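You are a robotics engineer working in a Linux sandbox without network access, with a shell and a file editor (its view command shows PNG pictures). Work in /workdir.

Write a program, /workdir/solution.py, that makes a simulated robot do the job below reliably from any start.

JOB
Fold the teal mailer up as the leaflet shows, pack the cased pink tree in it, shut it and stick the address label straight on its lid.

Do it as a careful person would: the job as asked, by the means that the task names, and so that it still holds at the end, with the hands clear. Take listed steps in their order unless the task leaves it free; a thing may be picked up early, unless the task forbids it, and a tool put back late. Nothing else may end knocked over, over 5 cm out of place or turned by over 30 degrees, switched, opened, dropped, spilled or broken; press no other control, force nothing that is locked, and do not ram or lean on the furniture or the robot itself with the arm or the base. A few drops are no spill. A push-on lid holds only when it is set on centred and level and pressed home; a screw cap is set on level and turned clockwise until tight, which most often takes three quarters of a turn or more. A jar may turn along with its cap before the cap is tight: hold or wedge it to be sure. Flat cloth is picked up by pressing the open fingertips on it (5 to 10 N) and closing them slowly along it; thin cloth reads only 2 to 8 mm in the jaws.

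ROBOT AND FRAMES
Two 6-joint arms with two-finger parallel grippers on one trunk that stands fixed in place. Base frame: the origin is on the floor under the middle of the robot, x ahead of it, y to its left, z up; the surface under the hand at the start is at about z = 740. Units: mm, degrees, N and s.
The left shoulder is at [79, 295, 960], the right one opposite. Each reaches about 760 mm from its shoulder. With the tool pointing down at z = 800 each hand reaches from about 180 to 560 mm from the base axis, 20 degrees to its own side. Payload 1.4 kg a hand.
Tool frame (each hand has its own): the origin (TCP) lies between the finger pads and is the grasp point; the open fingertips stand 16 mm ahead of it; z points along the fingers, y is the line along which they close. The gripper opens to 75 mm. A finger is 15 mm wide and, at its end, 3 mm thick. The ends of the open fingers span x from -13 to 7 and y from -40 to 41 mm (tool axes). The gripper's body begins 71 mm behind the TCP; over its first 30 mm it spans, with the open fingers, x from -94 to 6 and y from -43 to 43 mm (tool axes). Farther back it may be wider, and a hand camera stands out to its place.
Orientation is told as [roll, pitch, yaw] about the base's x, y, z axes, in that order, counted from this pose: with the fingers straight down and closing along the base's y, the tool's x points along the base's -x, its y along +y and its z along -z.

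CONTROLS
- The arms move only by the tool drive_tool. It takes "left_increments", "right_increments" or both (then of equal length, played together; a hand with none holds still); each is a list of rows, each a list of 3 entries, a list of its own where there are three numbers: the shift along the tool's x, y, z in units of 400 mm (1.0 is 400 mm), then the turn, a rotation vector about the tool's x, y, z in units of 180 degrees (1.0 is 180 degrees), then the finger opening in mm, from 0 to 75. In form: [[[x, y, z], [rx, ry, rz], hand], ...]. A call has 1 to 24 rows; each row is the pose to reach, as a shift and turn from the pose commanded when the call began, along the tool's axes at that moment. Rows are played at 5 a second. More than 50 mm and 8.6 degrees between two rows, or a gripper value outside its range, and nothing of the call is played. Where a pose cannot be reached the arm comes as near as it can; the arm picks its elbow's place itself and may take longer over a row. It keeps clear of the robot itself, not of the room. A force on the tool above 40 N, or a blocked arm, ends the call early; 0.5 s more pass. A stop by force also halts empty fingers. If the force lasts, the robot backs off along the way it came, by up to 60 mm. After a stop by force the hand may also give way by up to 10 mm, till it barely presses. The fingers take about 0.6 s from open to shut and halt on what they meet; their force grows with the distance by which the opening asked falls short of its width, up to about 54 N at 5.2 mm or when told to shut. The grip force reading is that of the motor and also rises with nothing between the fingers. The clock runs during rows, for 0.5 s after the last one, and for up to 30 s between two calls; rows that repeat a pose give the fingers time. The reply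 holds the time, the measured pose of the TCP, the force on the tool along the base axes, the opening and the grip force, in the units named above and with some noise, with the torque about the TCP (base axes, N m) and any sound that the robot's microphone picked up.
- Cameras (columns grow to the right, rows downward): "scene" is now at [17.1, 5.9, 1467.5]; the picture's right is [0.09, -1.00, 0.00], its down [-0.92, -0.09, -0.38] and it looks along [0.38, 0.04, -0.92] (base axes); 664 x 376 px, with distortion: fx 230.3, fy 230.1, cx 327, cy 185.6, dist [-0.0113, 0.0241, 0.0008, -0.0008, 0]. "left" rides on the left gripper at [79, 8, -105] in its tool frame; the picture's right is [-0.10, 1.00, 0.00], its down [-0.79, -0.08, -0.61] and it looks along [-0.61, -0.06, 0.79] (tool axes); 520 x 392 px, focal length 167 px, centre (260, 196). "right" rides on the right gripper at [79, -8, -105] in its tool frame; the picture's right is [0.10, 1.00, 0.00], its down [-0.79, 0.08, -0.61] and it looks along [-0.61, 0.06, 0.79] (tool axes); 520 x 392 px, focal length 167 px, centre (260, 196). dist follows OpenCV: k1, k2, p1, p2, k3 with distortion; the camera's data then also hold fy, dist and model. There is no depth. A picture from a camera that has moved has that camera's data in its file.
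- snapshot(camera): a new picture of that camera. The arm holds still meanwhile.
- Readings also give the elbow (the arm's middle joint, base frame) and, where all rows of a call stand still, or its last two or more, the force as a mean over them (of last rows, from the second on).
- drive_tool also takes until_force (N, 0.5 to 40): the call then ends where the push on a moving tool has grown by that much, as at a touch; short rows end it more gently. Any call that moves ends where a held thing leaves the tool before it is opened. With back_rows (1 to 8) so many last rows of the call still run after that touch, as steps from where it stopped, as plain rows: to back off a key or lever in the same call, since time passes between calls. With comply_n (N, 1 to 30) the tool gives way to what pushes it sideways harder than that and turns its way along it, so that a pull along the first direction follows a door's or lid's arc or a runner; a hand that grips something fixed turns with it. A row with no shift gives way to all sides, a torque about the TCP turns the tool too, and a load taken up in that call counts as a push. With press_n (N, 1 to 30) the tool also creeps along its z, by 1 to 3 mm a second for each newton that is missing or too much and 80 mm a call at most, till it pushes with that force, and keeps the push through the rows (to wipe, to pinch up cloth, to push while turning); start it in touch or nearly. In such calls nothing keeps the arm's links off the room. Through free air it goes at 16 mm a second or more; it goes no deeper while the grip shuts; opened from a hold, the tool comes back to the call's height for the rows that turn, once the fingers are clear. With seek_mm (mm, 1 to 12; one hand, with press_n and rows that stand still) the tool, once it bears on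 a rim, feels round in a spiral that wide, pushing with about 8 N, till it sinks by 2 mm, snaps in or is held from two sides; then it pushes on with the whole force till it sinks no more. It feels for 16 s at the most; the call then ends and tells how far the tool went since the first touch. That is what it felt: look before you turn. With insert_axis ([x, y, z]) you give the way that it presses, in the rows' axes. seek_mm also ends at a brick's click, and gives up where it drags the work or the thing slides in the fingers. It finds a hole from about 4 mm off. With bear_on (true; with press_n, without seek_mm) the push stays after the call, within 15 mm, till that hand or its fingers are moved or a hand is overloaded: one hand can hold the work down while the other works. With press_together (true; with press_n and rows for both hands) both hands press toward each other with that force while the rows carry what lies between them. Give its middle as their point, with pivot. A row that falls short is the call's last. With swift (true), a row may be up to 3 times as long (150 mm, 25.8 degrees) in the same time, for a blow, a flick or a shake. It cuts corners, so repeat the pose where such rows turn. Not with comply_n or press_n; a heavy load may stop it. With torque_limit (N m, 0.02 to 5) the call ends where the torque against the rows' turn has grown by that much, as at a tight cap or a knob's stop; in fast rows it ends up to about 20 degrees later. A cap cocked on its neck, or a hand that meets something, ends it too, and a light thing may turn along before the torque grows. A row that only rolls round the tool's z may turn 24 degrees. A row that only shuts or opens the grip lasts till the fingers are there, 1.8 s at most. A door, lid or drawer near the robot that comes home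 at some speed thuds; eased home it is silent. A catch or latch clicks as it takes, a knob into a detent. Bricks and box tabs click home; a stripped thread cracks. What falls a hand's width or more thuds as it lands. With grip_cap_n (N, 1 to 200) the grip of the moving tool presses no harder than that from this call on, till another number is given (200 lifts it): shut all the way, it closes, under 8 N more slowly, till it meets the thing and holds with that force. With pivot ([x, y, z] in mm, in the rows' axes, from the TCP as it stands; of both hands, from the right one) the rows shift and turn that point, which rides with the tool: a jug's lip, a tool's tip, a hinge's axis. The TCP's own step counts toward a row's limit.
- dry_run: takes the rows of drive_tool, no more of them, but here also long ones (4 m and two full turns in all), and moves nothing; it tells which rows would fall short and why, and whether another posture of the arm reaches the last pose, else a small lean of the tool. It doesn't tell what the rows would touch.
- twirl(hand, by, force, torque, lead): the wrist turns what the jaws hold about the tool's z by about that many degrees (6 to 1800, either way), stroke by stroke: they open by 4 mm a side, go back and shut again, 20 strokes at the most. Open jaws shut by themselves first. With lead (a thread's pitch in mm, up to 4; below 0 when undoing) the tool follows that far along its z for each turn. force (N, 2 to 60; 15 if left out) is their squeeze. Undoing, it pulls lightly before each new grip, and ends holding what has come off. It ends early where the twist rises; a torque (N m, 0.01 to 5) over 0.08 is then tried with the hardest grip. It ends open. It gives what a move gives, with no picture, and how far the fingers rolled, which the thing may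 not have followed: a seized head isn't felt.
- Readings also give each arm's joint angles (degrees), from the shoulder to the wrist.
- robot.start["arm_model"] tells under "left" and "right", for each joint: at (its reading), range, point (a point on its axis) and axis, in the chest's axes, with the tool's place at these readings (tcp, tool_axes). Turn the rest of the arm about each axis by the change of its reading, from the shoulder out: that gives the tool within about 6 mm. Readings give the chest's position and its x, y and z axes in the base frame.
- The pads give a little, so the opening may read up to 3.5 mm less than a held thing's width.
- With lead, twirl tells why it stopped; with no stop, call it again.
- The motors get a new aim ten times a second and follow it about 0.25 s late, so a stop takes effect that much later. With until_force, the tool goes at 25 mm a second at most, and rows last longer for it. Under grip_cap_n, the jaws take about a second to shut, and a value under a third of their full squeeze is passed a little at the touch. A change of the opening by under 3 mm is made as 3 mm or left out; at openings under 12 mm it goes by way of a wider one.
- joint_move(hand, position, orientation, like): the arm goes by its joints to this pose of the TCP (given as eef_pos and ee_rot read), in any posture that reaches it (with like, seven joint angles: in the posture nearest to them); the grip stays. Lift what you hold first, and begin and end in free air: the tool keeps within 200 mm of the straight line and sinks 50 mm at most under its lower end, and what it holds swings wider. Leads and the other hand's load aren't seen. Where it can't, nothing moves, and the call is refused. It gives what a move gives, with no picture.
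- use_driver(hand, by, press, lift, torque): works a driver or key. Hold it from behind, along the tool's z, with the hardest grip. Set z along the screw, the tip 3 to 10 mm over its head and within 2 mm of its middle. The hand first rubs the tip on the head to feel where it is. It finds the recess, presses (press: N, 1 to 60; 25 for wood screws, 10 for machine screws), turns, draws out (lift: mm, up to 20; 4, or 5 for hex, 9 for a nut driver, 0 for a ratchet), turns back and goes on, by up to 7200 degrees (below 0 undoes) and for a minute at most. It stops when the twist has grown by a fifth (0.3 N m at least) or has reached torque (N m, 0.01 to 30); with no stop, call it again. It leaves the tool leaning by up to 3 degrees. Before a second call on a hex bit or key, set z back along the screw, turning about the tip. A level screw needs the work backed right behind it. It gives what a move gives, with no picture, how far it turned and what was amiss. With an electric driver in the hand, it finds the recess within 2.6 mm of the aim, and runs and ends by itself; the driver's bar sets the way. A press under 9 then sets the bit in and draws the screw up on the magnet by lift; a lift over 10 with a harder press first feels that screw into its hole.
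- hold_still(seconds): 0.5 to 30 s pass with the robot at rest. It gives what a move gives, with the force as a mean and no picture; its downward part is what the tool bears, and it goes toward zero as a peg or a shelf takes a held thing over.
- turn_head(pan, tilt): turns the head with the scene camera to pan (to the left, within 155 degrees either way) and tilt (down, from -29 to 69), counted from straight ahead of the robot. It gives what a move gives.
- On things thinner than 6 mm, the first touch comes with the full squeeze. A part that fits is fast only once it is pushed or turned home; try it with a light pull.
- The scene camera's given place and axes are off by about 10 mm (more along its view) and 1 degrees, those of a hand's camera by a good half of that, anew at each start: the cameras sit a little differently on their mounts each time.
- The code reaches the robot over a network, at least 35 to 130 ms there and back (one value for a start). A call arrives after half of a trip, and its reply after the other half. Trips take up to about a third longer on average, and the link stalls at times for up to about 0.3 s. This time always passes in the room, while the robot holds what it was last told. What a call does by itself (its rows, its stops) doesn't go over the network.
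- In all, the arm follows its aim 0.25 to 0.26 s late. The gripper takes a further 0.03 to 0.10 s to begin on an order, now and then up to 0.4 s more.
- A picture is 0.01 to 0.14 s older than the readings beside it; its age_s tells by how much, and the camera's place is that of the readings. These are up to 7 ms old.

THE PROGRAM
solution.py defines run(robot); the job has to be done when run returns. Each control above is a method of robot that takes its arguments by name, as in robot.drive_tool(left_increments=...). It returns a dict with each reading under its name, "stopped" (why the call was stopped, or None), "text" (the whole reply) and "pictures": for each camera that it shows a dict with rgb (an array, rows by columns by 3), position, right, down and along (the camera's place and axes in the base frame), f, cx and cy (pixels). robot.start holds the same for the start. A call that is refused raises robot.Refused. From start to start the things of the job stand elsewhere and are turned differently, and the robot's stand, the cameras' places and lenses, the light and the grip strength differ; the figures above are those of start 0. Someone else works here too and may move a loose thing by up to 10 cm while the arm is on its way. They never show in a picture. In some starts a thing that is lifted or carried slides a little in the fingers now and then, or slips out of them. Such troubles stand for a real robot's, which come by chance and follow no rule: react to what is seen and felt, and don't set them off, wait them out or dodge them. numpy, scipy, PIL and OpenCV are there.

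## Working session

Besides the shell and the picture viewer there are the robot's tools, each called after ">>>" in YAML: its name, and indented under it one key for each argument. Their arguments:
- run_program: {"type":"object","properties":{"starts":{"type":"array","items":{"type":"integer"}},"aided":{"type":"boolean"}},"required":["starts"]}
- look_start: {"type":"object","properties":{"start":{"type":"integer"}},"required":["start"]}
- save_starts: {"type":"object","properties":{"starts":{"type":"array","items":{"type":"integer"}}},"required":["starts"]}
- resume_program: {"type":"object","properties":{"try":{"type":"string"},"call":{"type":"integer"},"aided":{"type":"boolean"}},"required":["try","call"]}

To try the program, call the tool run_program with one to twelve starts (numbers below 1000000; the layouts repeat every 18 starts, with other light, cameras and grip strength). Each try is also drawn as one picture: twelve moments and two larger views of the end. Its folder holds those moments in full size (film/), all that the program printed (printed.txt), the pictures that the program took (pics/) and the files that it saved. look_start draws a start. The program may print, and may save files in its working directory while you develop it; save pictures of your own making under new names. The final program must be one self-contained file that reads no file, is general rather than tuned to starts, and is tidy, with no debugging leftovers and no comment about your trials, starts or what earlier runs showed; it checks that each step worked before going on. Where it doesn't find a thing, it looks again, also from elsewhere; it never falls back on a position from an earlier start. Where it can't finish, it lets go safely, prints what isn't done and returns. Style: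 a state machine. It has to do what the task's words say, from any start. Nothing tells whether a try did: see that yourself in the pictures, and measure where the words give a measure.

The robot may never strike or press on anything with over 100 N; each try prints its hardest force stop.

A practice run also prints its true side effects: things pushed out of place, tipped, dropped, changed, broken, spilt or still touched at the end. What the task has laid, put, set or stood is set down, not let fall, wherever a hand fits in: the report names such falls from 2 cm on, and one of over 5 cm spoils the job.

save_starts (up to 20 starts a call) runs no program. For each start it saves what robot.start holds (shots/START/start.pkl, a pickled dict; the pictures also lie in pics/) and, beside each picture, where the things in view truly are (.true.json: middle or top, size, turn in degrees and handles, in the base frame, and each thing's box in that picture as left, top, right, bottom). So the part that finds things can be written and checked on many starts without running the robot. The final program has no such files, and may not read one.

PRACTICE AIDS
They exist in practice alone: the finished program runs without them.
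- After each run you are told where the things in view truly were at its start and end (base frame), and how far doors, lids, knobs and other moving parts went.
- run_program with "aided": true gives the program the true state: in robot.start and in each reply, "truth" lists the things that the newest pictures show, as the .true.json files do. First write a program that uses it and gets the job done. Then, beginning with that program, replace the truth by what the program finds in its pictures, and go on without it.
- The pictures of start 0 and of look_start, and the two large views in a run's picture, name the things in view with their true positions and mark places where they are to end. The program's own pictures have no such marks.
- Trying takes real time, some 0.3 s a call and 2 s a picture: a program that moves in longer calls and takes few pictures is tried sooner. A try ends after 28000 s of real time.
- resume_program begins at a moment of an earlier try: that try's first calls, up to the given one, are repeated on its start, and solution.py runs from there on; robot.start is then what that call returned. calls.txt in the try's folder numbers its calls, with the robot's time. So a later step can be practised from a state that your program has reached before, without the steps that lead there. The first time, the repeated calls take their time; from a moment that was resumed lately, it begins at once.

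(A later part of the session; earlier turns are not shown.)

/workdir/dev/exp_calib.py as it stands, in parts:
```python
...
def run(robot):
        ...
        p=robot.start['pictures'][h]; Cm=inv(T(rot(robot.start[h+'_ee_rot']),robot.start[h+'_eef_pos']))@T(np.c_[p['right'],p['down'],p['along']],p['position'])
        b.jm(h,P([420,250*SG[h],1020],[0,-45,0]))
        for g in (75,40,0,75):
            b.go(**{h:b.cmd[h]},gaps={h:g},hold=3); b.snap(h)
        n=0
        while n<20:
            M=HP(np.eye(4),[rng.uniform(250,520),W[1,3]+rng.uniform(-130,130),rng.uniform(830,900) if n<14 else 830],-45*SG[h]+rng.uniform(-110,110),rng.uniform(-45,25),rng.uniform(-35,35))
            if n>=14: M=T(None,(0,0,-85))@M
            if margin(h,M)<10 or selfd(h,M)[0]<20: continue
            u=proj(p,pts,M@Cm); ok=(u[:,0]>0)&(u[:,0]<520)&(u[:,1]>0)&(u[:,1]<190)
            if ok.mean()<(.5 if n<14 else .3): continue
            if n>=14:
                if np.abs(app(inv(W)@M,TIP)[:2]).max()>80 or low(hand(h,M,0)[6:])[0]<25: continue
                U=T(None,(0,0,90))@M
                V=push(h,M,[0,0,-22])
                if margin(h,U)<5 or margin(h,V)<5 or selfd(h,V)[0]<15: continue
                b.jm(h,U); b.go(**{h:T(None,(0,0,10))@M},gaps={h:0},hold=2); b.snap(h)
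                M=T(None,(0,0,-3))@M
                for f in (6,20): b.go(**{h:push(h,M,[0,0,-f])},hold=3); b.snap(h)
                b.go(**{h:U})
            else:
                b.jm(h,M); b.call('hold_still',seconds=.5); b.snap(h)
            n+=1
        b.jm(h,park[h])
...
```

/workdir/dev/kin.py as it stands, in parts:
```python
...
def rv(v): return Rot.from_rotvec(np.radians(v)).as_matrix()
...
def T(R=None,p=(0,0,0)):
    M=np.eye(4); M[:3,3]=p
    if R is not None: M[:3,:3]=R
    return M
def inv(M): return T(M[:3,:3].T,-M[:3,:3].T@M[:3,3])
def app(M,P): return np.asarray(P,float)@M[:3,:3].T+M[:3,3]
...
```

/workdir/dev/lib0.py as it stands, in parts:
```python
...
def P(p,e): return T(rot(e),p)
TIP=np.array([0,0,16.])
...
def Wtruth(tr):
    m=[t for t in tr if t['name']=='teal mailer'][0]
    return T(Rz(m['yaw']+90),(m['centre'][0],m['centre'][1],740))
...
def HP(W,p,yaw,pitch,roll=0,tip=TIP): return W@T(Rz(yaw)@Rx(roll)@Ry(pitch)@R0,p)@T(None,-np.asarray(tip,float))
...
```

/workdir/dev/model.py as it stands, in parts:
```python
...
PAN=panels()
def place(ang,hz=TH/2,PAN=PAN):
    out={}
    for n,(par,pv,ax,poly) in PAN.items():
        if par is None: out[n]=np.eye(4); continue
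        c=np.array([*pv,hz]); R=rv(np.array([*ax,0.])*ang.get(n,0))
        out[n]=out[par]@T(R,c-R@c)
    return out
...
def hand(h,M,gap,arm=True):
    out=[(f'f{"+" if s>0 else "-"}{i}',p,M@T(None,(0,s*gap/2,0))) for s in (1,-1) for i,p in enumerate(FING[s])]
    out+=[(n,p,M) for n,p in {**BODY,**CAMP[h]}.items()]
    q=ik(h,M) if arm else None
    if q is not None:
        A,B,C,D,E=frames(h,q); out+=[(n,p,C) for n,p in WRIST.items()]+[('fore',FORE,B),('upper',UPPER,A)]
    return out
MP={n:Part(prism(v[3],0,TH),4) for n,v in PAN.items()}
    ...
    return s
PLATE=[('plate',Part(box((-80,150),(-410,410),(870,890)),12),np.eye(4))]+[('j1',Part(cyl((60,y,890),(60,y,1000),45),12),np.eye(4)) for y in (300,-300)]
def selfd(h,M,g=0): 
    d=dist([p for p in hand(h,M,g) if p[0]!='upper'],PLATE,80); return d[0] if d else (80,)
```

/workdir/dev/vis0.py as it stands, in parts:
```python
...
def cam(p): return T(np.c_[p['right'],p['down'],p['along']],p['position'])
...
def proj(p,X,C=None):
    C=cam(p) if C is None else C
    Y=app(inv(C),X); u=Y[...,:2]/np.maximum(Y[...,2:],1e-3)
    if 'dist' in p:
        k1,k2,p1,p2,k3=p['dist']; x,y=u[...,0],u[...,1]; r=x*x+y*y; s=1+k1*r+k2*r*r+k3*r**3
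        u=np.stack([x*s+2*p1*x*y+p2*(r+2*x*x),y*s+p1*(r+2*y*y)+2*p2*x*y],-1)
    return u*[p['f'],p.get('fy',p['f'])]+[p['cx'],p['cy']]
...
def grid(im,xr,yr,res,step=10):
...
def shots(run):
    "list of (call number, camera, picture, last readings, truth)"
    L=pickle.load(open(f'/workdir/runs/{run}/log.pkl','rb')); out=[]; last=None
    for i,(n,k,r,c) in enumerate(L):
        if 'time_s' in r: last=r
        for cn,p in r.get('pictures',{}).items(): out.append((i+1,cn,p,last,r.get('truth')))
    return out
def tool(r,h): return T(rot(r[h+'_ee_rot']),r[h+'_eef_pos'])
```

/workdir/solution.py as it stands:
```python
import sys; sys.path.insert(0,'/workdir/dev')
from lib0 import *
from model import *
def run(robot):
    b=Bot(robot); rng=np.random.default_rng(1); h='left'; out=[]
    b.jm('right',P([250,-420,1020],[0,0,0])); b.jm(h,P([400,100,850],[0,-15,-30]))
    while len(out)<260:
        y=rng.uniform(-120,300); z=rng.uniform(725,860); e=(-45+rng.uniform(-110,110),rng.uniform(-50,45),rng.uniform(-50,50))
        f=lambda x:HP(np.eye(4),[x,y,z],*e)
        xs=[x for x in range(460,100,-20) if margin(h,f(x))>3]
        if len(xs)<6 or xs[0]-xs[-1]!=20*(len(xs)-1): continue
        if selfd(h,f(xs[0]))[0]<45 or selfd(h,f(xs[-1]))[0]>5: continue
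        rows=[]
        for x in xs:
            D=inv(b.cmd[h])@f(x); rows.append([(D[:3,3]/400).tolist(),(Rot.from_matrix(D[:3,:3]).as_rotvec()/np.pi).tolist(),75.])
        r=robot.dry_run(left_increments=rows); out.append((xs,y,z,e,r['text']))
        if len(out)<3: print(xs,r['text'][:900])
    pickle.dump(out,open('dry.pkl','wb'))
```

```bash
cd /workdir/dev; cat > dry.py <<'E'
from lib0 import *
from model import *
import re,collections
D=pickle.load(open('../runs/023_start8/dry.pkl','rb')); G=collections.defaultdict(list); B=[]
for xs,y,z,e,t in D:
    m=re.search(r'row (\d+): the arm would meet the robot.s body; short by ([\d.]+)',t)
    if not m:
        d=selfd('left',HP(np.eye(4),[xs[-1],y,z],*e)); G['none '+d[1]].append(d[0]); continue
    i=int(m[1])-1
    if i==0: G['first'].append(xs[0]); continue
    x=xs[i]+min(float(m[2]),20); M=HP(np.eye(4),[x,y,z],*e); d=selfd('left',M); G[d[1]+' '+d[2]].append(d[0]); B.append(M)
for k,v in G.items(): print(k,len(v),np.percentile(v,[0,10,25,50,75,90,100]))
pickle.dump(B,open('bound.pkl','wb'))
E
python3 dry.py
```

```text
f-1 plate 6 [-8.9 -2.9  4.   7.8 17.5 27.2 34.1]
body plate 82 [-9.9  8.6 14.4 23.4 31.5 39.8 52.1]
cam plate 108 [-14.6 -10.1  -9.9   5.1  20.2  28.7  44.1]
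f-2 plate 9 [-9.6 -6.3  6.1  6.9 12.7 26.9 35.1]
motor plate 18 [-18.7  -5.6  -1.1   8.   15.5  22.4  41.7]
f+2 plate 4 [ 5.4  6.5  8.2 10.8 16.  22.6 26.9]
f-0 plate 6 [-10.   -9.9  -7.   11.5  23.4  31.2  38.3]
none cam 2 [-10.   -9.9  -9.8  -9.6  -9.4  -9.3  -9.2]
f+0 plate 8 [ 0.7  6.8 14.1 16.8 25.9 31.2 35.6]
j5 plate 11 [-12.4  -8.8  -5.7  -2.7  19.8  30.4  35. ]
cam j1 4 [ 6.2  6.6  7.1  7.8  9.7 12.5 14.3]
crank plate 2 [ 2.8  4.   5.7  8.6 11.4 13.2 14.3]
```

```bash
cd /workdir/dev; cat > dry2.py <<'E'
from lib0 import *
from model import *
from scipy.optimize import least_squares
B=pickle.load(open('bound.pkl','rb'))
H=[[(n,app(M2,p.P[::3])) for n,p,M2 in hand('left',M,75) if n!='upper'] for M in B]
def d(P,x):
    a=P[:,0]-x[0]; b=np.maximum(x[1]-P[:,2],P[:,2]-x[2]); return (np.hypot(np.maximum(a,0),np.maximum(b,0))+np.minimum(np.maximum(a,b),0)).min()
def res(x): return np.array([min(d(P,x) for n,P in h)-x[3] for h in H])
for x0 in ([150,870,890,15],[150,820,890,15],[150,850,930,15]):
    s=least_squares(res,x0,loss='soft_l1',f_scale=3,diff_step=1e-3); r=res(s.x); print(s.x,np.percentile(r,[0,5,25,50,75,95,100]))
import collections; G=collections.defaultdict(list)
for h,M,v in zip(H,B,r): G[min((d(P,s.x),n) for n,P in h)[1]].append((v,M[1,3]))
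for k,v in G.items(): v=np.array(v); print(k,len(v),np.percentile(v[:,0],[0,10,50,90,100]),np.corrcoef(v.T)[0,1].round(2) if len(v)>3 else '')
E
python3 dry2.py
```

```text
[297.4 863.4 862.1   0.7] [-0.1 -0.1 -0.1 -0.   0.   0.1  0.7]
[184.6 773.7 874.5 -19.7] [-11.3  -7.3  -1.7   0.3   1.5   3.1  57.1]
[333.3 803.6 929.1 -62.7] [-0.1 -0.1 -0.1 -0.   0.   0.2  1.7]
body 60 [-0.1 -0.1 -0.   0.   0.2] -0.02
crank 10 [-0.1 -0.1 -0.1  0.   0. ] -0.8
stalk 19 [-0.1 -0.1 -0.1  0.1  0.9] 0.11
f-2 30 [-0.1 -0.1 -0.1 -0.   0.1] -0.18
f+2 16 [-0.1 -0.1 -0.   0.   0. ] 0.18
cam 28 [-0.1 -0.1 -0.   0.1  0.1] -0.28
f-1 17 [-0.1 -0.1 -0.   0.   0.1] -0.12
motor 34 [-0.1 -0.1 -0.   0.3  1.7] 0.02
f-0 13 [-0.1 -0.1 -0.   0.1  0.1] 0.44
f+0 11 [-0.1 -0.1 -0.   0.2  0.3] 0.19
j5 2 [0.1 0.2 0.6 1.  1.1] 
f+1 10 [-0.1 -0.1 -0.   0.   0.1] -0.12
j6 8 [-0.1 -0.   0.   0.1  0.1] -0.07
```

```bash
cd /workdir/dev; cat > dry2.py <<'E'
from lib0 import *
from model import *
import itertools,collections
B=pickle.load(open('bound.pkl','rb'))
H=[[(n,app(M2,p.P)) for n,p,M2 in hand('left',M,75) if n!='upper'] for M in B]
Z=np.arange(700,1100,4)
def prof(P):
    o=np.full(len(Z),999.); k=np.clip(((P[:,2]-700)/4).astype(int),0,len(Z)-1); np.minimum.at(o,k,P[:,0]); return o
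F=np.array([np.min([prof(P) for n,P in h],0) for h in H])
for z,c in zip(Z[::4],F.T[::4]): print(z,np.percentile(c,[0,2,10,25]).round(0),end=' | ')
best=[]
for z0,z1 in itertools.product(range(760,900,4),range(860,960,4)):
    if z1<=z0: continue
    r=F[:,(Z>=z0)&(Z<=z1)].min(1); best.append((np.median(abs(r-np.median(r))),z0,z1,np.percentile(r,[0,5,25,50,75,95])))
print()
for b in sorted(best,key=lambda b:b[0])[:4]: print(b)
_,z0,z1,_=sorted(best,key=lambda b:b[0])[0]; G=collections.defaultdict(list)
for h,M in zip(H,B):
    v,n=min((prof(P)[(Z>=z0)&(Z<=z1)].min(),n) for n,P in h); G[n].append((v,M[1,3]))
for k,v in G.items(): v=np.array(v); print(k,len(v),np.percentile(v[:,0],[0,10,50,90,100]),np.corrcoef(v.T)[0,1].round(2) if len(v)>3 else '')
E
python3 dry2.py
```

```text
700 [174. 999. 999. 999.] | 716 [148. 194. 999. 999.] | 732 [146. 183. 232. 999.] | 748 [128. 153. 203. 256.] | 764 [121. 154. 171. 227.] | 780 [130. 158. 166. 191.] | 796 [159. 161. 166. 175.] | 812 [157. 161. 166. 170.] | 828 [158. 161. 166. 170.] | 844 [ 59. 154. 163. 166.] | 860 [ 48.  80. 151. 160.] | 876 [ 41.  68. 117. 152.] | 892 [ 35.  65. 104. 141.] | 908 [ 58.  65. 110. 138.] | 924 [ 47.  73. 114. 145.] | 940 [ 43.  60. 118. 149.] | 956 [ 42.  66. 122. 153.] | 972 [ 44.  79. 120. 153.] | 988 [ 67.  96. 123. 157.] | 1004 [ 76.  94. 123. 158.] | 1020 [ 77.  89. 124. 159.] | 1036 [ 77.  91. 121. 159.] | 1052 [ 28.  91. 119. 158.] | 1068 [-13.  93. 120. 152.] | 1084 [-59.  86. 115. 149.] | 
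(np.float64(2.939972420127262), 788, 860, array([ 48. , 117.5, 158.5, 162.7, 164.8, 167.4]))
(np.float64(2.9661309589735936), 784, 860, array([ 48. , 117.5, 158.4, 162.5, 164.8, 167.4]))
(np.float64(2.997900972696442), 792, 860, array([ 48. , 117.5, 158.7, 162.8, 165. , 167.5]))
(np.float64(3.016888715142315), 796, 860, array([ 48. , 117.5, 158.7, 162.9, 165.2, 167.7]))
f+0 37 [160.7 162.7 165.  166.6 222.4] 0.21
f-0 38 [117.5 162.1 164.5 166.1 180.7] 0.1
cam 66 [ 48.   87.2 156.3 160.1 166.5] 0.09
f-2 62 [122.6 155.3 163.7 167.2 170.6] 0.22
body 12 [158.3 159.1 162.7 167.9 171.7] 0.19
f+2 8 [161.  162.6 163.9 164.8 164.8] -0.25
motor 10 [155.  157.5 158.8 160.7 162.1] -0.12
f+1 6 [158.7 160.2 162.5 164.5 164.8] 0.49
j5 3 [150.3 150.7 152.  157.  158.2] 
f-1 15 [157.9 158.5 161.4 197.3 244.4] 0.55
crank 1 [165.6 165.6 165.6 165.6 165.6] 
```

```bash
cd /workdir; sed -i 's/box((-80,150),(-410,410),(870,890))/box((-80,165),(-410,410),(785,852))/; s/cyl((60,y,890)/cyl((60,y,852)/' dev/model.py; sed -i 's/selfd(h,M)\[0\]<20/selfd(h,M,75)[0]<12/; s/selfd(h,V)\[0\]<15/selfd(h,V)[0]<8 or selfd(h,U,75)[0]<8 or selfd(h,lerp(U,M,.5),75)[0]<8/' dev/exp_calib.py; cp dev/exp_calib.py solution.py; rm dev/dry*.py dev/bound.pkl
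```

```text
(no output)
```

>>> run_program:
  starts: [8,10]
  aided: true

```text
start 8: the program ran to its end; ended at 185 s after 203 calls; force stops 1, the hardest at 40 N; side effects: none; picture: runs/024_start8/film.png
truly, at the start (base frame, mm): teal mailer middle [401.0, 14.0, 741.0], turned -96.0 degrees; cased pink tree middle [578.0, 191.0, 760.0], turned 142.0 degrees; teal mailer inside top [405.0, 14.0, 743.0], turned -96.0 degrees; address label middle [566.0, -280.0, 815.0], turned -73.0 degrees; orange carnelian tree middle [371.0, 485.0, 772.0], turned -90.0 degrees; yellow citrine tree middle [406.0, 425.0, 772.0], turned -90.0 degrees; purple amethyst tree middle [451.0, 485.0, 772.0], turned -90.0 degrees; blue sodalite tree middle [486.0, 425.0, 772.0], turned -90.0 degrees; stepped side middle [483.0, 551.0, 850.0], turned -90.0 degrees; stepped side middle [483.0, 599.0, 850.0], turned -90.0 degrees; slotted block middle [484.0, 575.0, 750.0], turned -90.0 degrees; green aventurine tree middle [536.0, 485.0, 772.0], turned -90.0 degrees; new roller middle [531.0, -750.0, 766.0], turned -90.0 degrees; roller cradle middle [531.0, -745.0, 752.0], turned -90.0 degrees; red garnet tree middle [571.0, 425.0, 772.0], turned -90.0 degrees; teal mailer left inner wall middle [421.0, 195.0, 741.0], turned to 0.0 degrees (shut 90.0, open 0.0)
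truly, at the end (base frame, mm): teal mailer middle [382.0, 14.0, 742.0], turned -99.0 degrees; cased pink tree middle [578.0, 191.0, 760.0], turned 142.0 degrees; teal mailer inside top [386.0, 14.0, 743.0], turned -99.0 degrees; address label middle [566.0, -280.0, 815.0], turned -73.0 degrees; orange carnelian tree middle [371.0, 485.0, 772.0], turned -90.0 degrees; yellow citrine tree middle [406.0, 425.0, 772.0], turned -90.0 degrees; purple amethyst tree middle [451.0, 485.0, 772.0], turned -90.0 degrees; blue sodalite tree middle [486.0, 425.0, 772.0], turned -90.0 degrees; stepped side middle [483.0, 551.0, 850.0], turned -90.0 degrees; stepped side middle [483.0, 599.0, 850.0], turned -90.0 degrees; green aventurine tree middle [536.0, 485.0, 772.0], turned -90.0 degrees; slotted block middle [484.0, 575.0, 750.0], turned -90.0 degrees; teal mailer right inner wall middle [355.0, -165.0, 742.0], turned to 0.0 degrees (shut 90.0, open 0.0); teal mailer left inner wall middle [410.0, 194.0, 742.0], turned to -0.0 degrees (shut 90.0, open 0.0); red garnet tree middle [571.0, 425.0, 772.0], turned -90.0 degrees; teal mailer left front ear middle [313.0, 137.0, 742.0], turned to 0.0 degrees (shut 90.0, open 0.0)
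truly, parts that move: teal mailer left inner wall turns from 90 (shut) to 0 (open) degrees: 0 at the start, 0 to 0 on the way, -0 at the end; teal mailer right inner wall turns from 90 (shut) to 0 (open) degrees: 0 at the start, 0 to 0 on the way, 0 at the end; teal mailer left front ear turns from 90 (shut) to 0 (open) degrees: -0 at the start, -0 to -0 on the way, 0 at the end; teal mailer left wall top turns from 90 (shut) to 0 (open) degrees: 0 at the start, 0 to 0 on the way, 0 at the end; teal mailer left outer wall turns from 90 (shut) to 0 (open) degrees: -0 at the start, -0 to -0 on the way, 0 at the end; teal mailer left back ear turns from 90 (shut) to 0 (open) degrees: 0 at the start, 0 to 0 on the way, 0 at the end; teal mailer left lid wing turns from 90 (shut) to 0 (open) degrees: 0 at the start, 0 to 0 on the way, 0 at the end; teal mailer front wall turns from 90 (shut) to 0 (open) degrees: 0 at the start, 0 to 0 on the way, 0 at the end
STOPPED stopped in row 3 (right hand): the force on the tool passed its limit at 40 N (the readings are from after the stop); the commanded pose is now the measured one

start 10: the program ran to its end; ended at 186 s after 203 calls; force stops 1, the hardest at 40 N; side effects: none; picture: runs/024_start10/film.png
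truly, at the start (base frame, mm): teal mailer middle [387.0, -41.0, 741.0], turned -67.0 degrees; cased pink tree middle [461.0, 225.0, 760.0], turned -138.0 degrees; teal mailer inside top [391.0, -39.0, 743.0], turned -67.0 degrees; address label middle [425.0, -353.0, 815.0], turned -96.0 degrees; orange carnelian tree middle [271.0, 435.0, 772.0], turned -90.0 degrees; purple amethyst tree middle [351.0, 435.0, 772.0], turned -90.0 degrees; yellow citrine tree middle [306.0, 375.0, 772.0], turned -90.0 degrees; stepped side middle [383.0, 501.0, 850.0], turned -90.0 degrees; blue sodalite tree middle [386.0, 375.0, 772.0], turned -90.0 degrees; stepped side middle [383.0, 549.0, 850.0], turned -90.0 degrees; green aventurine tree middle [436.0, 435.0, 772.0], turned -90.0 degrees; slotted block middle [384.0, 525.0, 750.0], turned -90.0 degrees; red garnet tree middle [471.0, 375.0, 772.0], turned -90.0 degrees; walnut stand base middle [383.0, 700.0, 749.0], turned -90.0 degrees; label feeder middle [465.0, -358.0, 777.0], turned -96.0 degrees; teal mailer left inner wall middle [315.0, 126.0, 741.0], turned to 0.0 degrees (shut 90.0, open 0.0)
truly, at the end (base frame, mm): teal mailer middle [362.0, -33.0, 742.0], turned -70.0 degrees; cased pink tree middle [461.0, 225.0, 760.0], turned -138.0 degrees; teal mailer inside top [365.0, -32.0, 743.0], turned -70.0 degrees; address label middle [425.0, -353.0, 815.0], turned -96.0 degrees; orange carnelian tree middle [271.0, 435.0, 772.0], turned -90.0 degrees; yellow citrine tree middle [306.0, 375.0, 772.0], turned -90.0 degrees; purple amethyst tree middle [351.0, 435.0, 772.0], turned -90.0 degrees; stepped side middle [383.0, 501.0, 850.0], turned -90.0 degrees; blue sodalite tree middle [386.0, 375.0,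 772.0], turned -90.0 degrees; stepped side middle [383.0, 549.0, 850.0], turned -90.0 degrees; green aventurine tree middle [436.0, 435.0, 772.0], turned -90.0 degrees; slotted block middle [384.0, 525.0, 750.0], turned -90.0 degrees; label feeder middle [465.0, -358.0, 777.0], turned -96.0 degrees; red garnet tree middle [471.0, 375.0, 772.0], turned -90.0 degrees; teal mailer right front ear middle [318.0, -167.0, 742.0], turned to 0.0 degrees (shut 90.0, open 0.0); teal mailer right inner wall middle [423.0, -204.0, 742.0], turned to 0.0 degrees (shut 90.0, open 0.0)
truly, parts that move: teal mailer left inner wall turns from 90 (shut) to 0 (open) degrees: 0 at the start, 0 to 0 on the way, -0 at the end; teal mailer right front ear turns from 90 (shut) to 0 (open) degrees: -0 at the start, -0 to -0 on the way, 0 at the end; teal mailer left back ear turns from 90 (shut) to 0 (open) degrees: 0 at the start, 0 to 0 on the way, 0 at the end; teal mailer left lid wing turns from 90 (shut) to 0 (open) degrees: 0 at the start, 0 to 0 on the way, 0 at the end; teal mailer left wall top turns from 90 (shut) to 0 (open) degrees: 0 at the start, 0 to 0 on the way, -0 at the end; teal mailer front wall turns from 90 (shut) to 0 (open) degrees: 0 at the start, 0 to 0 on the way, 0 at the end; teal mailer right outer wall turns from 90 (shut) to 0 (open) degrees: -0 at the start, -0 to 0.1 on the way, 0 at the end; teal mailer left front ear turns from 90 (shut) to 0 (open) degrees: -0 at the start, -0 to -0 on the way, 0 at the end
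STOPPED stopped in row 3 (right hand): the force on the tool passed its limit at 40 N (the readings are from after the stop); the commanded pose is now the measured one
```

```bash
cd /workdir/dev; cat > see.py <<'E'
import numpy as np, cv2
from kin import *
from vis0 import proj, cam, rect, grid
import model as md
TH=md.TH
NAMES=list(md.PAN); IDX={n:i for i,n in enumerate(NAMES)}
ANC=np.zeros((len(NAMES),len(NAMES)),bool)
for n in NAMES:
    m=n
    while m!='base': ANC[IDX[n],IDX[m]]=True; m=md.PAN[m][0]
def samples(step=3.):
    P=[];N=[];K=[];E=[]
    for i,n in enumerate(NAMES):
        rings=[(np.array(md.PAN[n][3],float),1)]+[(np.array(s,float),-1) for s in md.HOLES.get(n,[])]
        for r,(V,sg) in enumerate(rings):
            U=np.roll(V,-1,0); sg=sg*np.sign((V[:,0]*U[:,1]-V[:,1]*U[:,0]).sum())
            for j,(a,b) in enumerate(zip(V,U)):
                L=np.linalg.norm(b-a); k=max(1,int((L-2)/step)); t=(b-a)/L
                for s in (np.arange(k)+.5)/k*max(L-2,0)+min(1,L/2): P.append(a+t*s); N.append(sg*np.array([t[1],-t[0]])); K.append(i); E.append(r*100+j)
    z=np.zeros((len(P),1)); return np.hstack([P,z]),np.hstack([N,z]),np.array(K),np.array(E)
EP,EN,EK,EE=samples()
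PLANES=[md.MP[n].E for n in NAMES]
def enter(E,o,D,grow=0):
    "where the rays o+t*D enter the convex body E: t (inf for a miss) and the facet"
    den=D@E[:,:3].T; num=grow-E[:,3]-E[:,:3]@o
    with np.errstate(divide='ignore',invalid='ignore'): t=num/den
    ti=np.where(den<0,t,-np.inf); to=np.where(den>=0,t,np.inf).min(1); k=ti.argmax(1); ti=ti.max(1)
    return np.where((ti<to)&(to>0),ti,np.inf),k
def cast(F,eye,X):
    "first panel on each ray from the eye through X: distance (1 at X), panel, whether it is a face"
    tt=np.full(len(X),np.inf); who=np.full(len(X),-1); face=np.zeros(len(X),bool)
    for i,M in enumerate(F):
        t,k=enter(PLANES[i],app(inv(M),eye),(X-eye)@M[:3,:3]); m=t<tt
        tt[m]=t[m]; who[m]=i; face[m]=abs(PLANES[i][k[m],2])>.9
    return tt,who,face
def chroma(rgb):
    a=rgb.astype(np.float32); g=a.reshape(-1,3); s=g.max(1)-g.min(1); grey=g[(s<.3*g.max(1))&(g.max(1)>70)&(g.max(1)<240)]
    if len(grey)>2000: w=np.median(grey/grey.mean(1,keepdims=True),0); a=a/w
    return np.dstack([(a[...,1]+a[...,2])/2-a[...,0],a.mean(2)]).astype(np.float32)
def frames_of(th): return list(md.place(dict(zip(NAMES,th))).values())
def visible(p,C,th,block):
    "edge samples that ought to show as the rim of a teal face; C is the camera in the mailer's frame"
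    F=np.array(frames_of(th)); eye=C[:3,3]
    h=np.array([app(inv(M),eye)[2] for M in F])
    L=EP.copy(); L[:,2]=np.where(h>TH/2,TH,0)[EK]
    R=F[EK,:3,:3]; X=np.einsum('nij,nj->ni',R,L)+F[EK,:3,3]; N=np.einsum('nij,nj->ni',R,EN)
    d=np.linalg.norm(X-eye,axis=1); u=proj(p,X,C); H,Wd=p['rgb'].shape[:2]
    ok=(app(inv(C),X)[:,2]>20)&(u[:,0]>3)&(u[:,0]<Wd-4)&(u[:,1]>3)&(u[:,1]<H-4)&(abs(h[EK]-TH/2)/d>.12)
    k=np.flatnonzero(ok); X,N,d,u,L=X[k],N[k],d[k],u[k],L[k]
    if not len(k): return k,L
    Tn=np.cross(R[k,:,2],N); t=proj(p,X+Tn*.1,C)-u; n=np.c_[t[:,1],-t[:,0]]/np.linalg.norm(t,axis=1,keepdims=True)
    g=np.abs(((proj(p,X+N*.1,C)-u)*n).sum(1))*10
    a=(2.2/g)[:,None]; b=(1.1/g)[:,None]
    ti,wi,fi=cast(F,eye,X-N*a); to,wo,fo=cast(F,eye,X+N*b)
    ok=(wi==EK[k])&fi&(a[:,0]<14)&(~fo|(EE[k]>=100))&(to>.97)
    for n_,part,M in block:
        ok&=enter(part.E,app(inv(M),eye),(X-eye)@M[:3,:3],4)[0]>1
    return k[ok],L[ok]
def project(p,C,th,k,L,pivot):
    F=np.array(frames_of(th)); K=EK[k]; R=F[K,:3,:3]
    X=np.einsum('nij,nj->ni',R,L)+F[K,:3,3]; N=np.einsum('nij,nj->ni',R,EN[k]); u=proj(p,X,C)
    t=proj(p,X+np.cross(R[:,:,2],N)*.1,C)-u; n=np.c_[t[:,1],-t[:,0]]/np.linalg.norm(t,axis=1,keepdims=True)
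    n*=np.sign(((proj(p,X+N*.1,C)-u)*n).sum(1))[:,None]
    G=np.stack([((proj(p,X+e*.01,C)-u)*n).sum(1)*100 for e in np.eye(3)],1)
    J=np.zeros((len(k),6+len(NAMES))); J[:,:3]=-G; J[:,3:6]=-np.cross(X-pivot,G)*np.pi/180
    for j,nm in enumerate(NAMES[1:],1):
        m=ANC[K,j]; _,pv,ax,_=md.PAN[nm]
        J[m,6+j]=np.cross(X[m]-app(F[j],(*pv,TH/2)),G[m])@(F[j,:3,:3]@(*ax,0.))*np.pi/180
    return u,n,J
def search(im,u,n,R):
    "offset along n to the nearest clear step from teal to something else, within R pixels"
    top=int(np.ceil(R.max()))+4; s=np.arange(-top,top+.1,.5,dtype=np.float32); tn=np.c_[-n[:,1],n[:,0]]
    v=0
    for o in (-1,0,1):
        q=(u[:,None]+n[:,None]*s[None,:,None]+tn[:,None]*o).astype(np.float32)
        v=v+cv2.remap(im,q[...,0],q[...,1],cv2.INTER_LINEAR,borderMode=cv2.BORDER_REPLICATE)/3
    c,y=v[...,0],v[...,1]; g=np.zeros_like(c); g[:,2:-2]=c[:,:-4]+c[:,1:-3]-c[:,3:-1]-c[:,4:]
    ci,yi=np.roll(c,4,1),np.roll(y,4,1); co=np.minimum(np.roll(c,-2,1),np.roll(c,-4,1))
    ok=(g>=np.roll(g,1,1))&(g>np.roll(g,-1,1))&(ci>.4*yi)&(ci>8)&(co<.62*ci)&(g>.3*ci)&(abs(s)<=R[:,None])
    sc=np.where(ok,np.minimum(g/np.maximum(ci,1),1)*np.exp(-.7*(s/R[:,None])**2*2),0); i=sc.argmax(1).clip(1,len(s)-2); a=np.arange(len(u))
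    l,m,r=g[a,i-1],g[a,i],g[a,i+1]
    return s[i]+.25*(l-r)/np.minimum(l-2*m+r,-1e-6),sc[a,i]>0
def nudge(C,d,pivot):
    R=rv(d[3:6]); return T(R,pivot-R@pivot+d[:3])@C
def fit(p,C,th,S0,pivot,block=(),iters=9,im=None):
    "refine the camera's pose in the mailer's frame and the fold angles; S0 is the prior covariance"
    im=chroma(p['rgb']) if im is None else im
    x=np.zeros(len(S0)); I0=np.linalg.inv(S0); S=S0.copy(); th=np.array(th,float)
    for it in range(iters):
        Ci=nudge(C,x,pivot); ti=th+x[6:]; D=Ci@inv(C)
        k,L=visible(p,Ci,ti,[(a,b,D@M if own else M) for a,b,M,own in block])
        if len(k)<10: return None
        u,n,J=project(p,Ci,ti,k,L,pivot+x[:3])
        R=np.clip(2.5*np.sqrt(np.einsum('ni,ij,nj->n',J,S,J)),2,45)
        e,ok=search(im,u,n,R)
        if ok.sum()<10: return None
        Jo,eo,Ro=J[ok],e[ok],R[ok]; dx=np.zeros(len(x))
        for sc in (1,.6,.4,.25,.2,.2):
            c=np.maximum(Ro*sc*.6,.6); w=1/(1+((eo-Jo@dx)/c)**2)**2/(c*c*4)
            A=(Jo.T*w)@Jo; dx=np.linalg.solve(A+I0,(Jo.T*w)@eo-I0@x)
        x+=dx; Sp=np.linalg.inv(A+I0); S=Sp*3+S*.3
    r=e-J@dx; good=ok&(abs(r)<1.2)
    return dict(C=nudge(C,x,pivot),th=th+x[6:],x=x,S=Sp,k=k,u=u,n=n,r=r,ok=ok,good=good,J=J,L=L,frac=good.mean(),rms=r[good].std())
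def draw(p,f,z=2):
    im=cv2.resize(np.ascontiguousarray(p['rgb'][...,::-1]),None,fx=z,fy=z,interpolation=cv2.INTER_CUBIC)
    for u,g in zip(f['u'],f['good']): cv2.circle(im,tuple(int(v) for v in (u+.5)*z),1,(0,255,255) if g else (0,0,255),-1)
    return im
E
cat >> model.py <<'E'
HOLES={'base':[]}
E
cat > t1.py <<'E'
from see import *
from vis0 import shots,tool
from lib0 import Wtruth,TIP
import sys,time,pickle
np.set_printoptions(precision=1,suppress=True,linewidth=200)
out=[];ims=[]
for run in ('024_start8','024_start10'):
  W=None
  for n,c,p,r,tr in shots(run):
    if any(t['name']=='teal mailer' for t in tr): W=Wtruth(tr)
    if c=='scene' or n<0: continue
    M=inv(W)@tool(r,c); C=inv(W)@cam(p); piv=app(M,(0,0,-60))
    blk=[(a,b,m,True) for a,b,m in md.hand(c,M,r[c+'_finger_gap'],False) if a not in('cam','stalk')]
    S0=np.diag([10.]*3+[3.]*3+[.01]*len(NAMES))**2; t=time.time()
    f=fit(p,C,np.zeros(len(NAMES)),S0,piv,blk,12)
    if f is None: print(n,'none'); continue
    out.append((run,n,c,p,r,W,f))
    if n%6==0: print(n,c,f['x'][:6],np.sqrt(np.diag(f['S'])[:6]),len(f['k']),round(f['frac'],2),round(f['rms'],2),round(time.time()-t,2))
pickle.dump(out,open('../w/cal.pkl','wb'))
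ims=[draw(o[3],o[6],1.25) for o in out[6::15][:6]]
cv2.imwrite('../w/a.png',np.vstack([np.hstack(ims[:3]),np.hstack(ims[3:])]))
E
python3 t1.py
```

```text
6 left [-9.5  5.6  4.1 -2.6 -0.7  1.5] [2.3 2.7 3.7 0.4 0.3 0.4] 220 0.93 0.45 0.15
12 left [-8.7  5.5  4.4 -2.6 -0.6  1.4] [2.4 2.9 3.7 0.4 0.3 0.4] 220 0.89 0.42 0.16
18 left [-6.  -5.   6.  -1.2 -0.7  3.5] [0.5 1.7 0.8 0.2 0.2 0.2] 329 0.84 0.39 0.2
24 left [-1.5  6.8  9.7 -0.2  1.5  2.5] [0.7 0.6 0.7 0.1 0.2 0.1] 484 0.75 0.44 0.24
30 left [-7.3  2.6  5.1 -1.5 -0.5  2.8] [0.6 1.8 0.4 0.3 0.2 0.2] 401 0.76 0.45 0.21
36 left [ 6.3  8.9  8.  -0.   1.   3. ] [0.9 0.9 0.4 0.2 0.2 0.1] 430 0.71 0.44 0.23
42 left [-1.4  8.7 10.  -0.5  1.   2.9] [0.9 1.1 0.6 0.2 0.2 0.1] 456 0.77 0.48 0.24
48 left [ 3.2 12.1  6.3 -0.6  0.7  2.6] [1.2 2.1 2.  0.4 0.2 0.2] 305 0.83 0.3 0.2
54 left [ 0.4  8.6 11.9  0.2  0.7  2.8] [0.5 0.5 0.9 0.2 0.1 0.1] 422 0.76 0.36 0.26
108 right [11.8  6.9  0.   0.3  0.1 -0.1] [1.9 1.7 3.5 0.3 0.4 0.3] 205 0.98 0.46 0.16
6 left [ 4.6  5.1 -1.6 -0.1 -2.6 -2. ] [2.8 1.6 3.8 0.4 0.3 0.4] 209 0.81 0.4 0.17
12 left [ 5.2  5.4 -3.3 -0.2 -2.6 -1.9] [2.8 1.5 3.8 0.4 0.3 0.4] 193 0.91 0.41 0.16
18 left [ 1.1 -4.4  7.3 -0.6 -2.7 -1.6] [0.7 1.  0.6 0.2 0.1 0.1] 409 0.75 0.47 0.23
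24 left [-3.2  3.7  6.4 -1.2 -3.  -1.1] [1.  2.  2.3 0.4 0.2 0.2] 282 0.86 0.31 0.16
30 left [-10.1  -0.1  -0.1  -0.3  -3.   -2. ] [1.1 2.2 1.  0.2 0.2 0.3] 338 0.75 0.37 0.2
36 left [-1.6  1.2  0.3 -0.8 -3.9 -0.9] [1.  1.6 0.8 0.2 0.2 0.2] 325 0.84 0.33 0.19
42 left [-8.9 -1.   1.  -0.5 -3.2 -1.5] [0.8 1.8 0.9 0.2 0.2 0.2] 381 0.79 0.39 0.24
48 left [-6.9 -2.4  2.4 -0.4 -2.5 -2.2] [0.7 1.7 0.8 0.2 0.2 0.2] 385 0.78 0.44 0.23
54 left [ 0.3 -7.6 -0.1 -1.4 -3.  -2.3] [0.4 0.8 0.6 0.1 0.2 0.1] 352 0.74 0.36 0.21
108 right [-4.8 11.5  7.1 -0.3 -1.7 -1.9] [2.1 2.7 4.6 0.4 0.4 0.3] 183 0.91 0.4 0.16/workdir/dev/see.py:18: RuntimeWarning: invalid value encountered in divide
  L=np.linalg.norm(b-a); k=max(1,int((L-2)/step)); t=(b-a)/L
```

View /workdir/w/a.png

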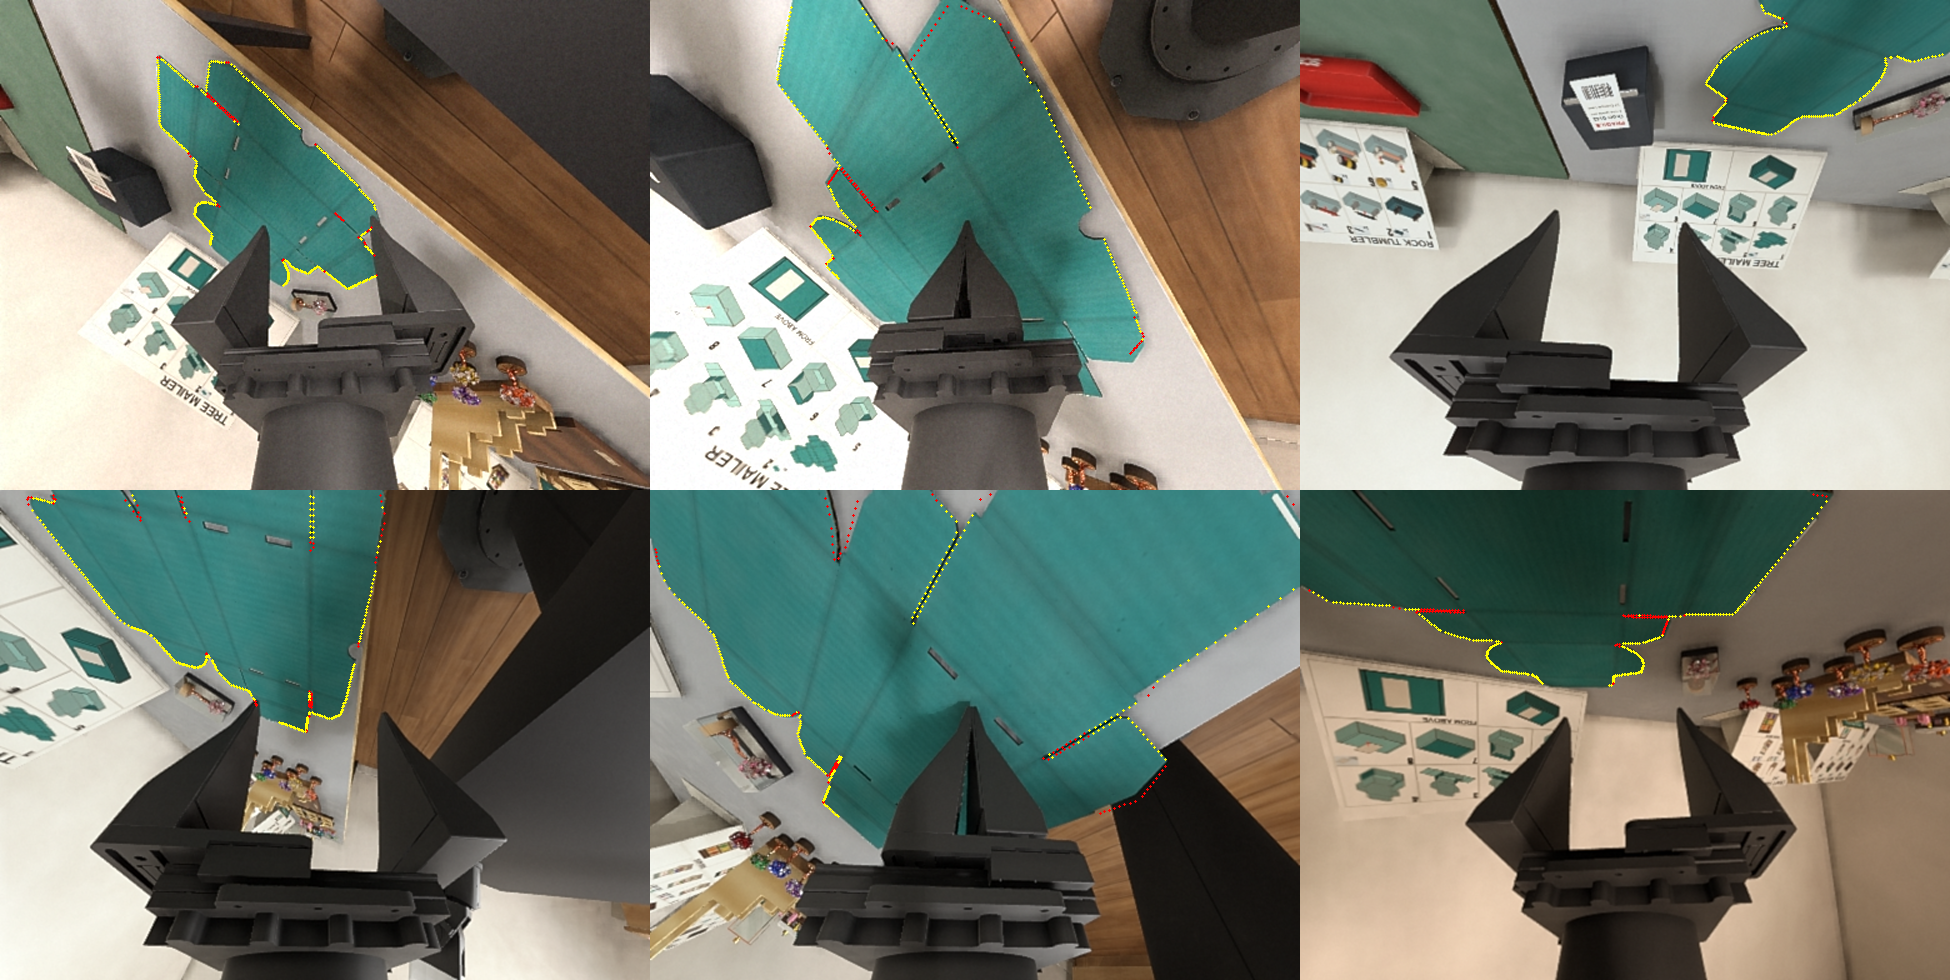

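```bash
cd /workdir/dev; cat > t2.py <<'E'
from see import *
import pickle
out=pickle.load(open('../w/cal.pkl','rb'))
xr=(-130,295); yr=(-5,220); res=.25
acc=0;ws=0
x=np.arange(xr[0],xr[1],res);y=np.arange(yr[1],yr[0],-res); X,Y=np.meshgrid(x,y)
for run,n,c,p,r,W,f in out:
    if f['frac']<.65 or len(f['k'])<280: continue
    for s in (1,-1):
        P=np.stack([X,s*Y,0*X+TH],-1); u=proj(p,P,f['C']).astype(np.float32)
        im=cv2.remap(np.ascontiguousarray(p['rgb'][...,::-1]),u[...,0],u[...,1],cv2.INTER_CUBIC).astype(np.float32)
        gx=np.gradient(u,axis=1); gy=np.gradient(u,axis=0); A=abs(gx[...,0]*gy[...,1]-gx[...,1]*gy[...,0]); sm=A/np.sqrt((gx**2).sum(-1)+(gy**2).sum(-1)+1e-9)
        w=(sm*4)**5*((u[...,0]>2)&(u[...,0]<517)&(u[...,1]>2)&((u[...,1]<165)|((abs(u[...,0]-260)>190)&(u[...,1]<260)))&(app(inv(f['C']),P)[...,2]>20))
        acc=acc+im*w[...,None]; ws=ws+w
im=np.clip(acc/np.maximum(ws,1e-9)[...,None]*1.3,0,255).astype(np.uint8)
im=grid(im,xr,yr,res)
for n,v in md.PAN.items():
    for V in [v[3]]+md.HOLES.get(n,[]):
        for a in V: cv2.circle(im,(int((a[0]-xr[0])/res),int((yr[1]-a[1])/res)),3,(0,255,255),1)
cv2.imwrite('../w/a.png',im)
E
python3 t2.py 2>/dev/null
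```

```text
(no output)
```

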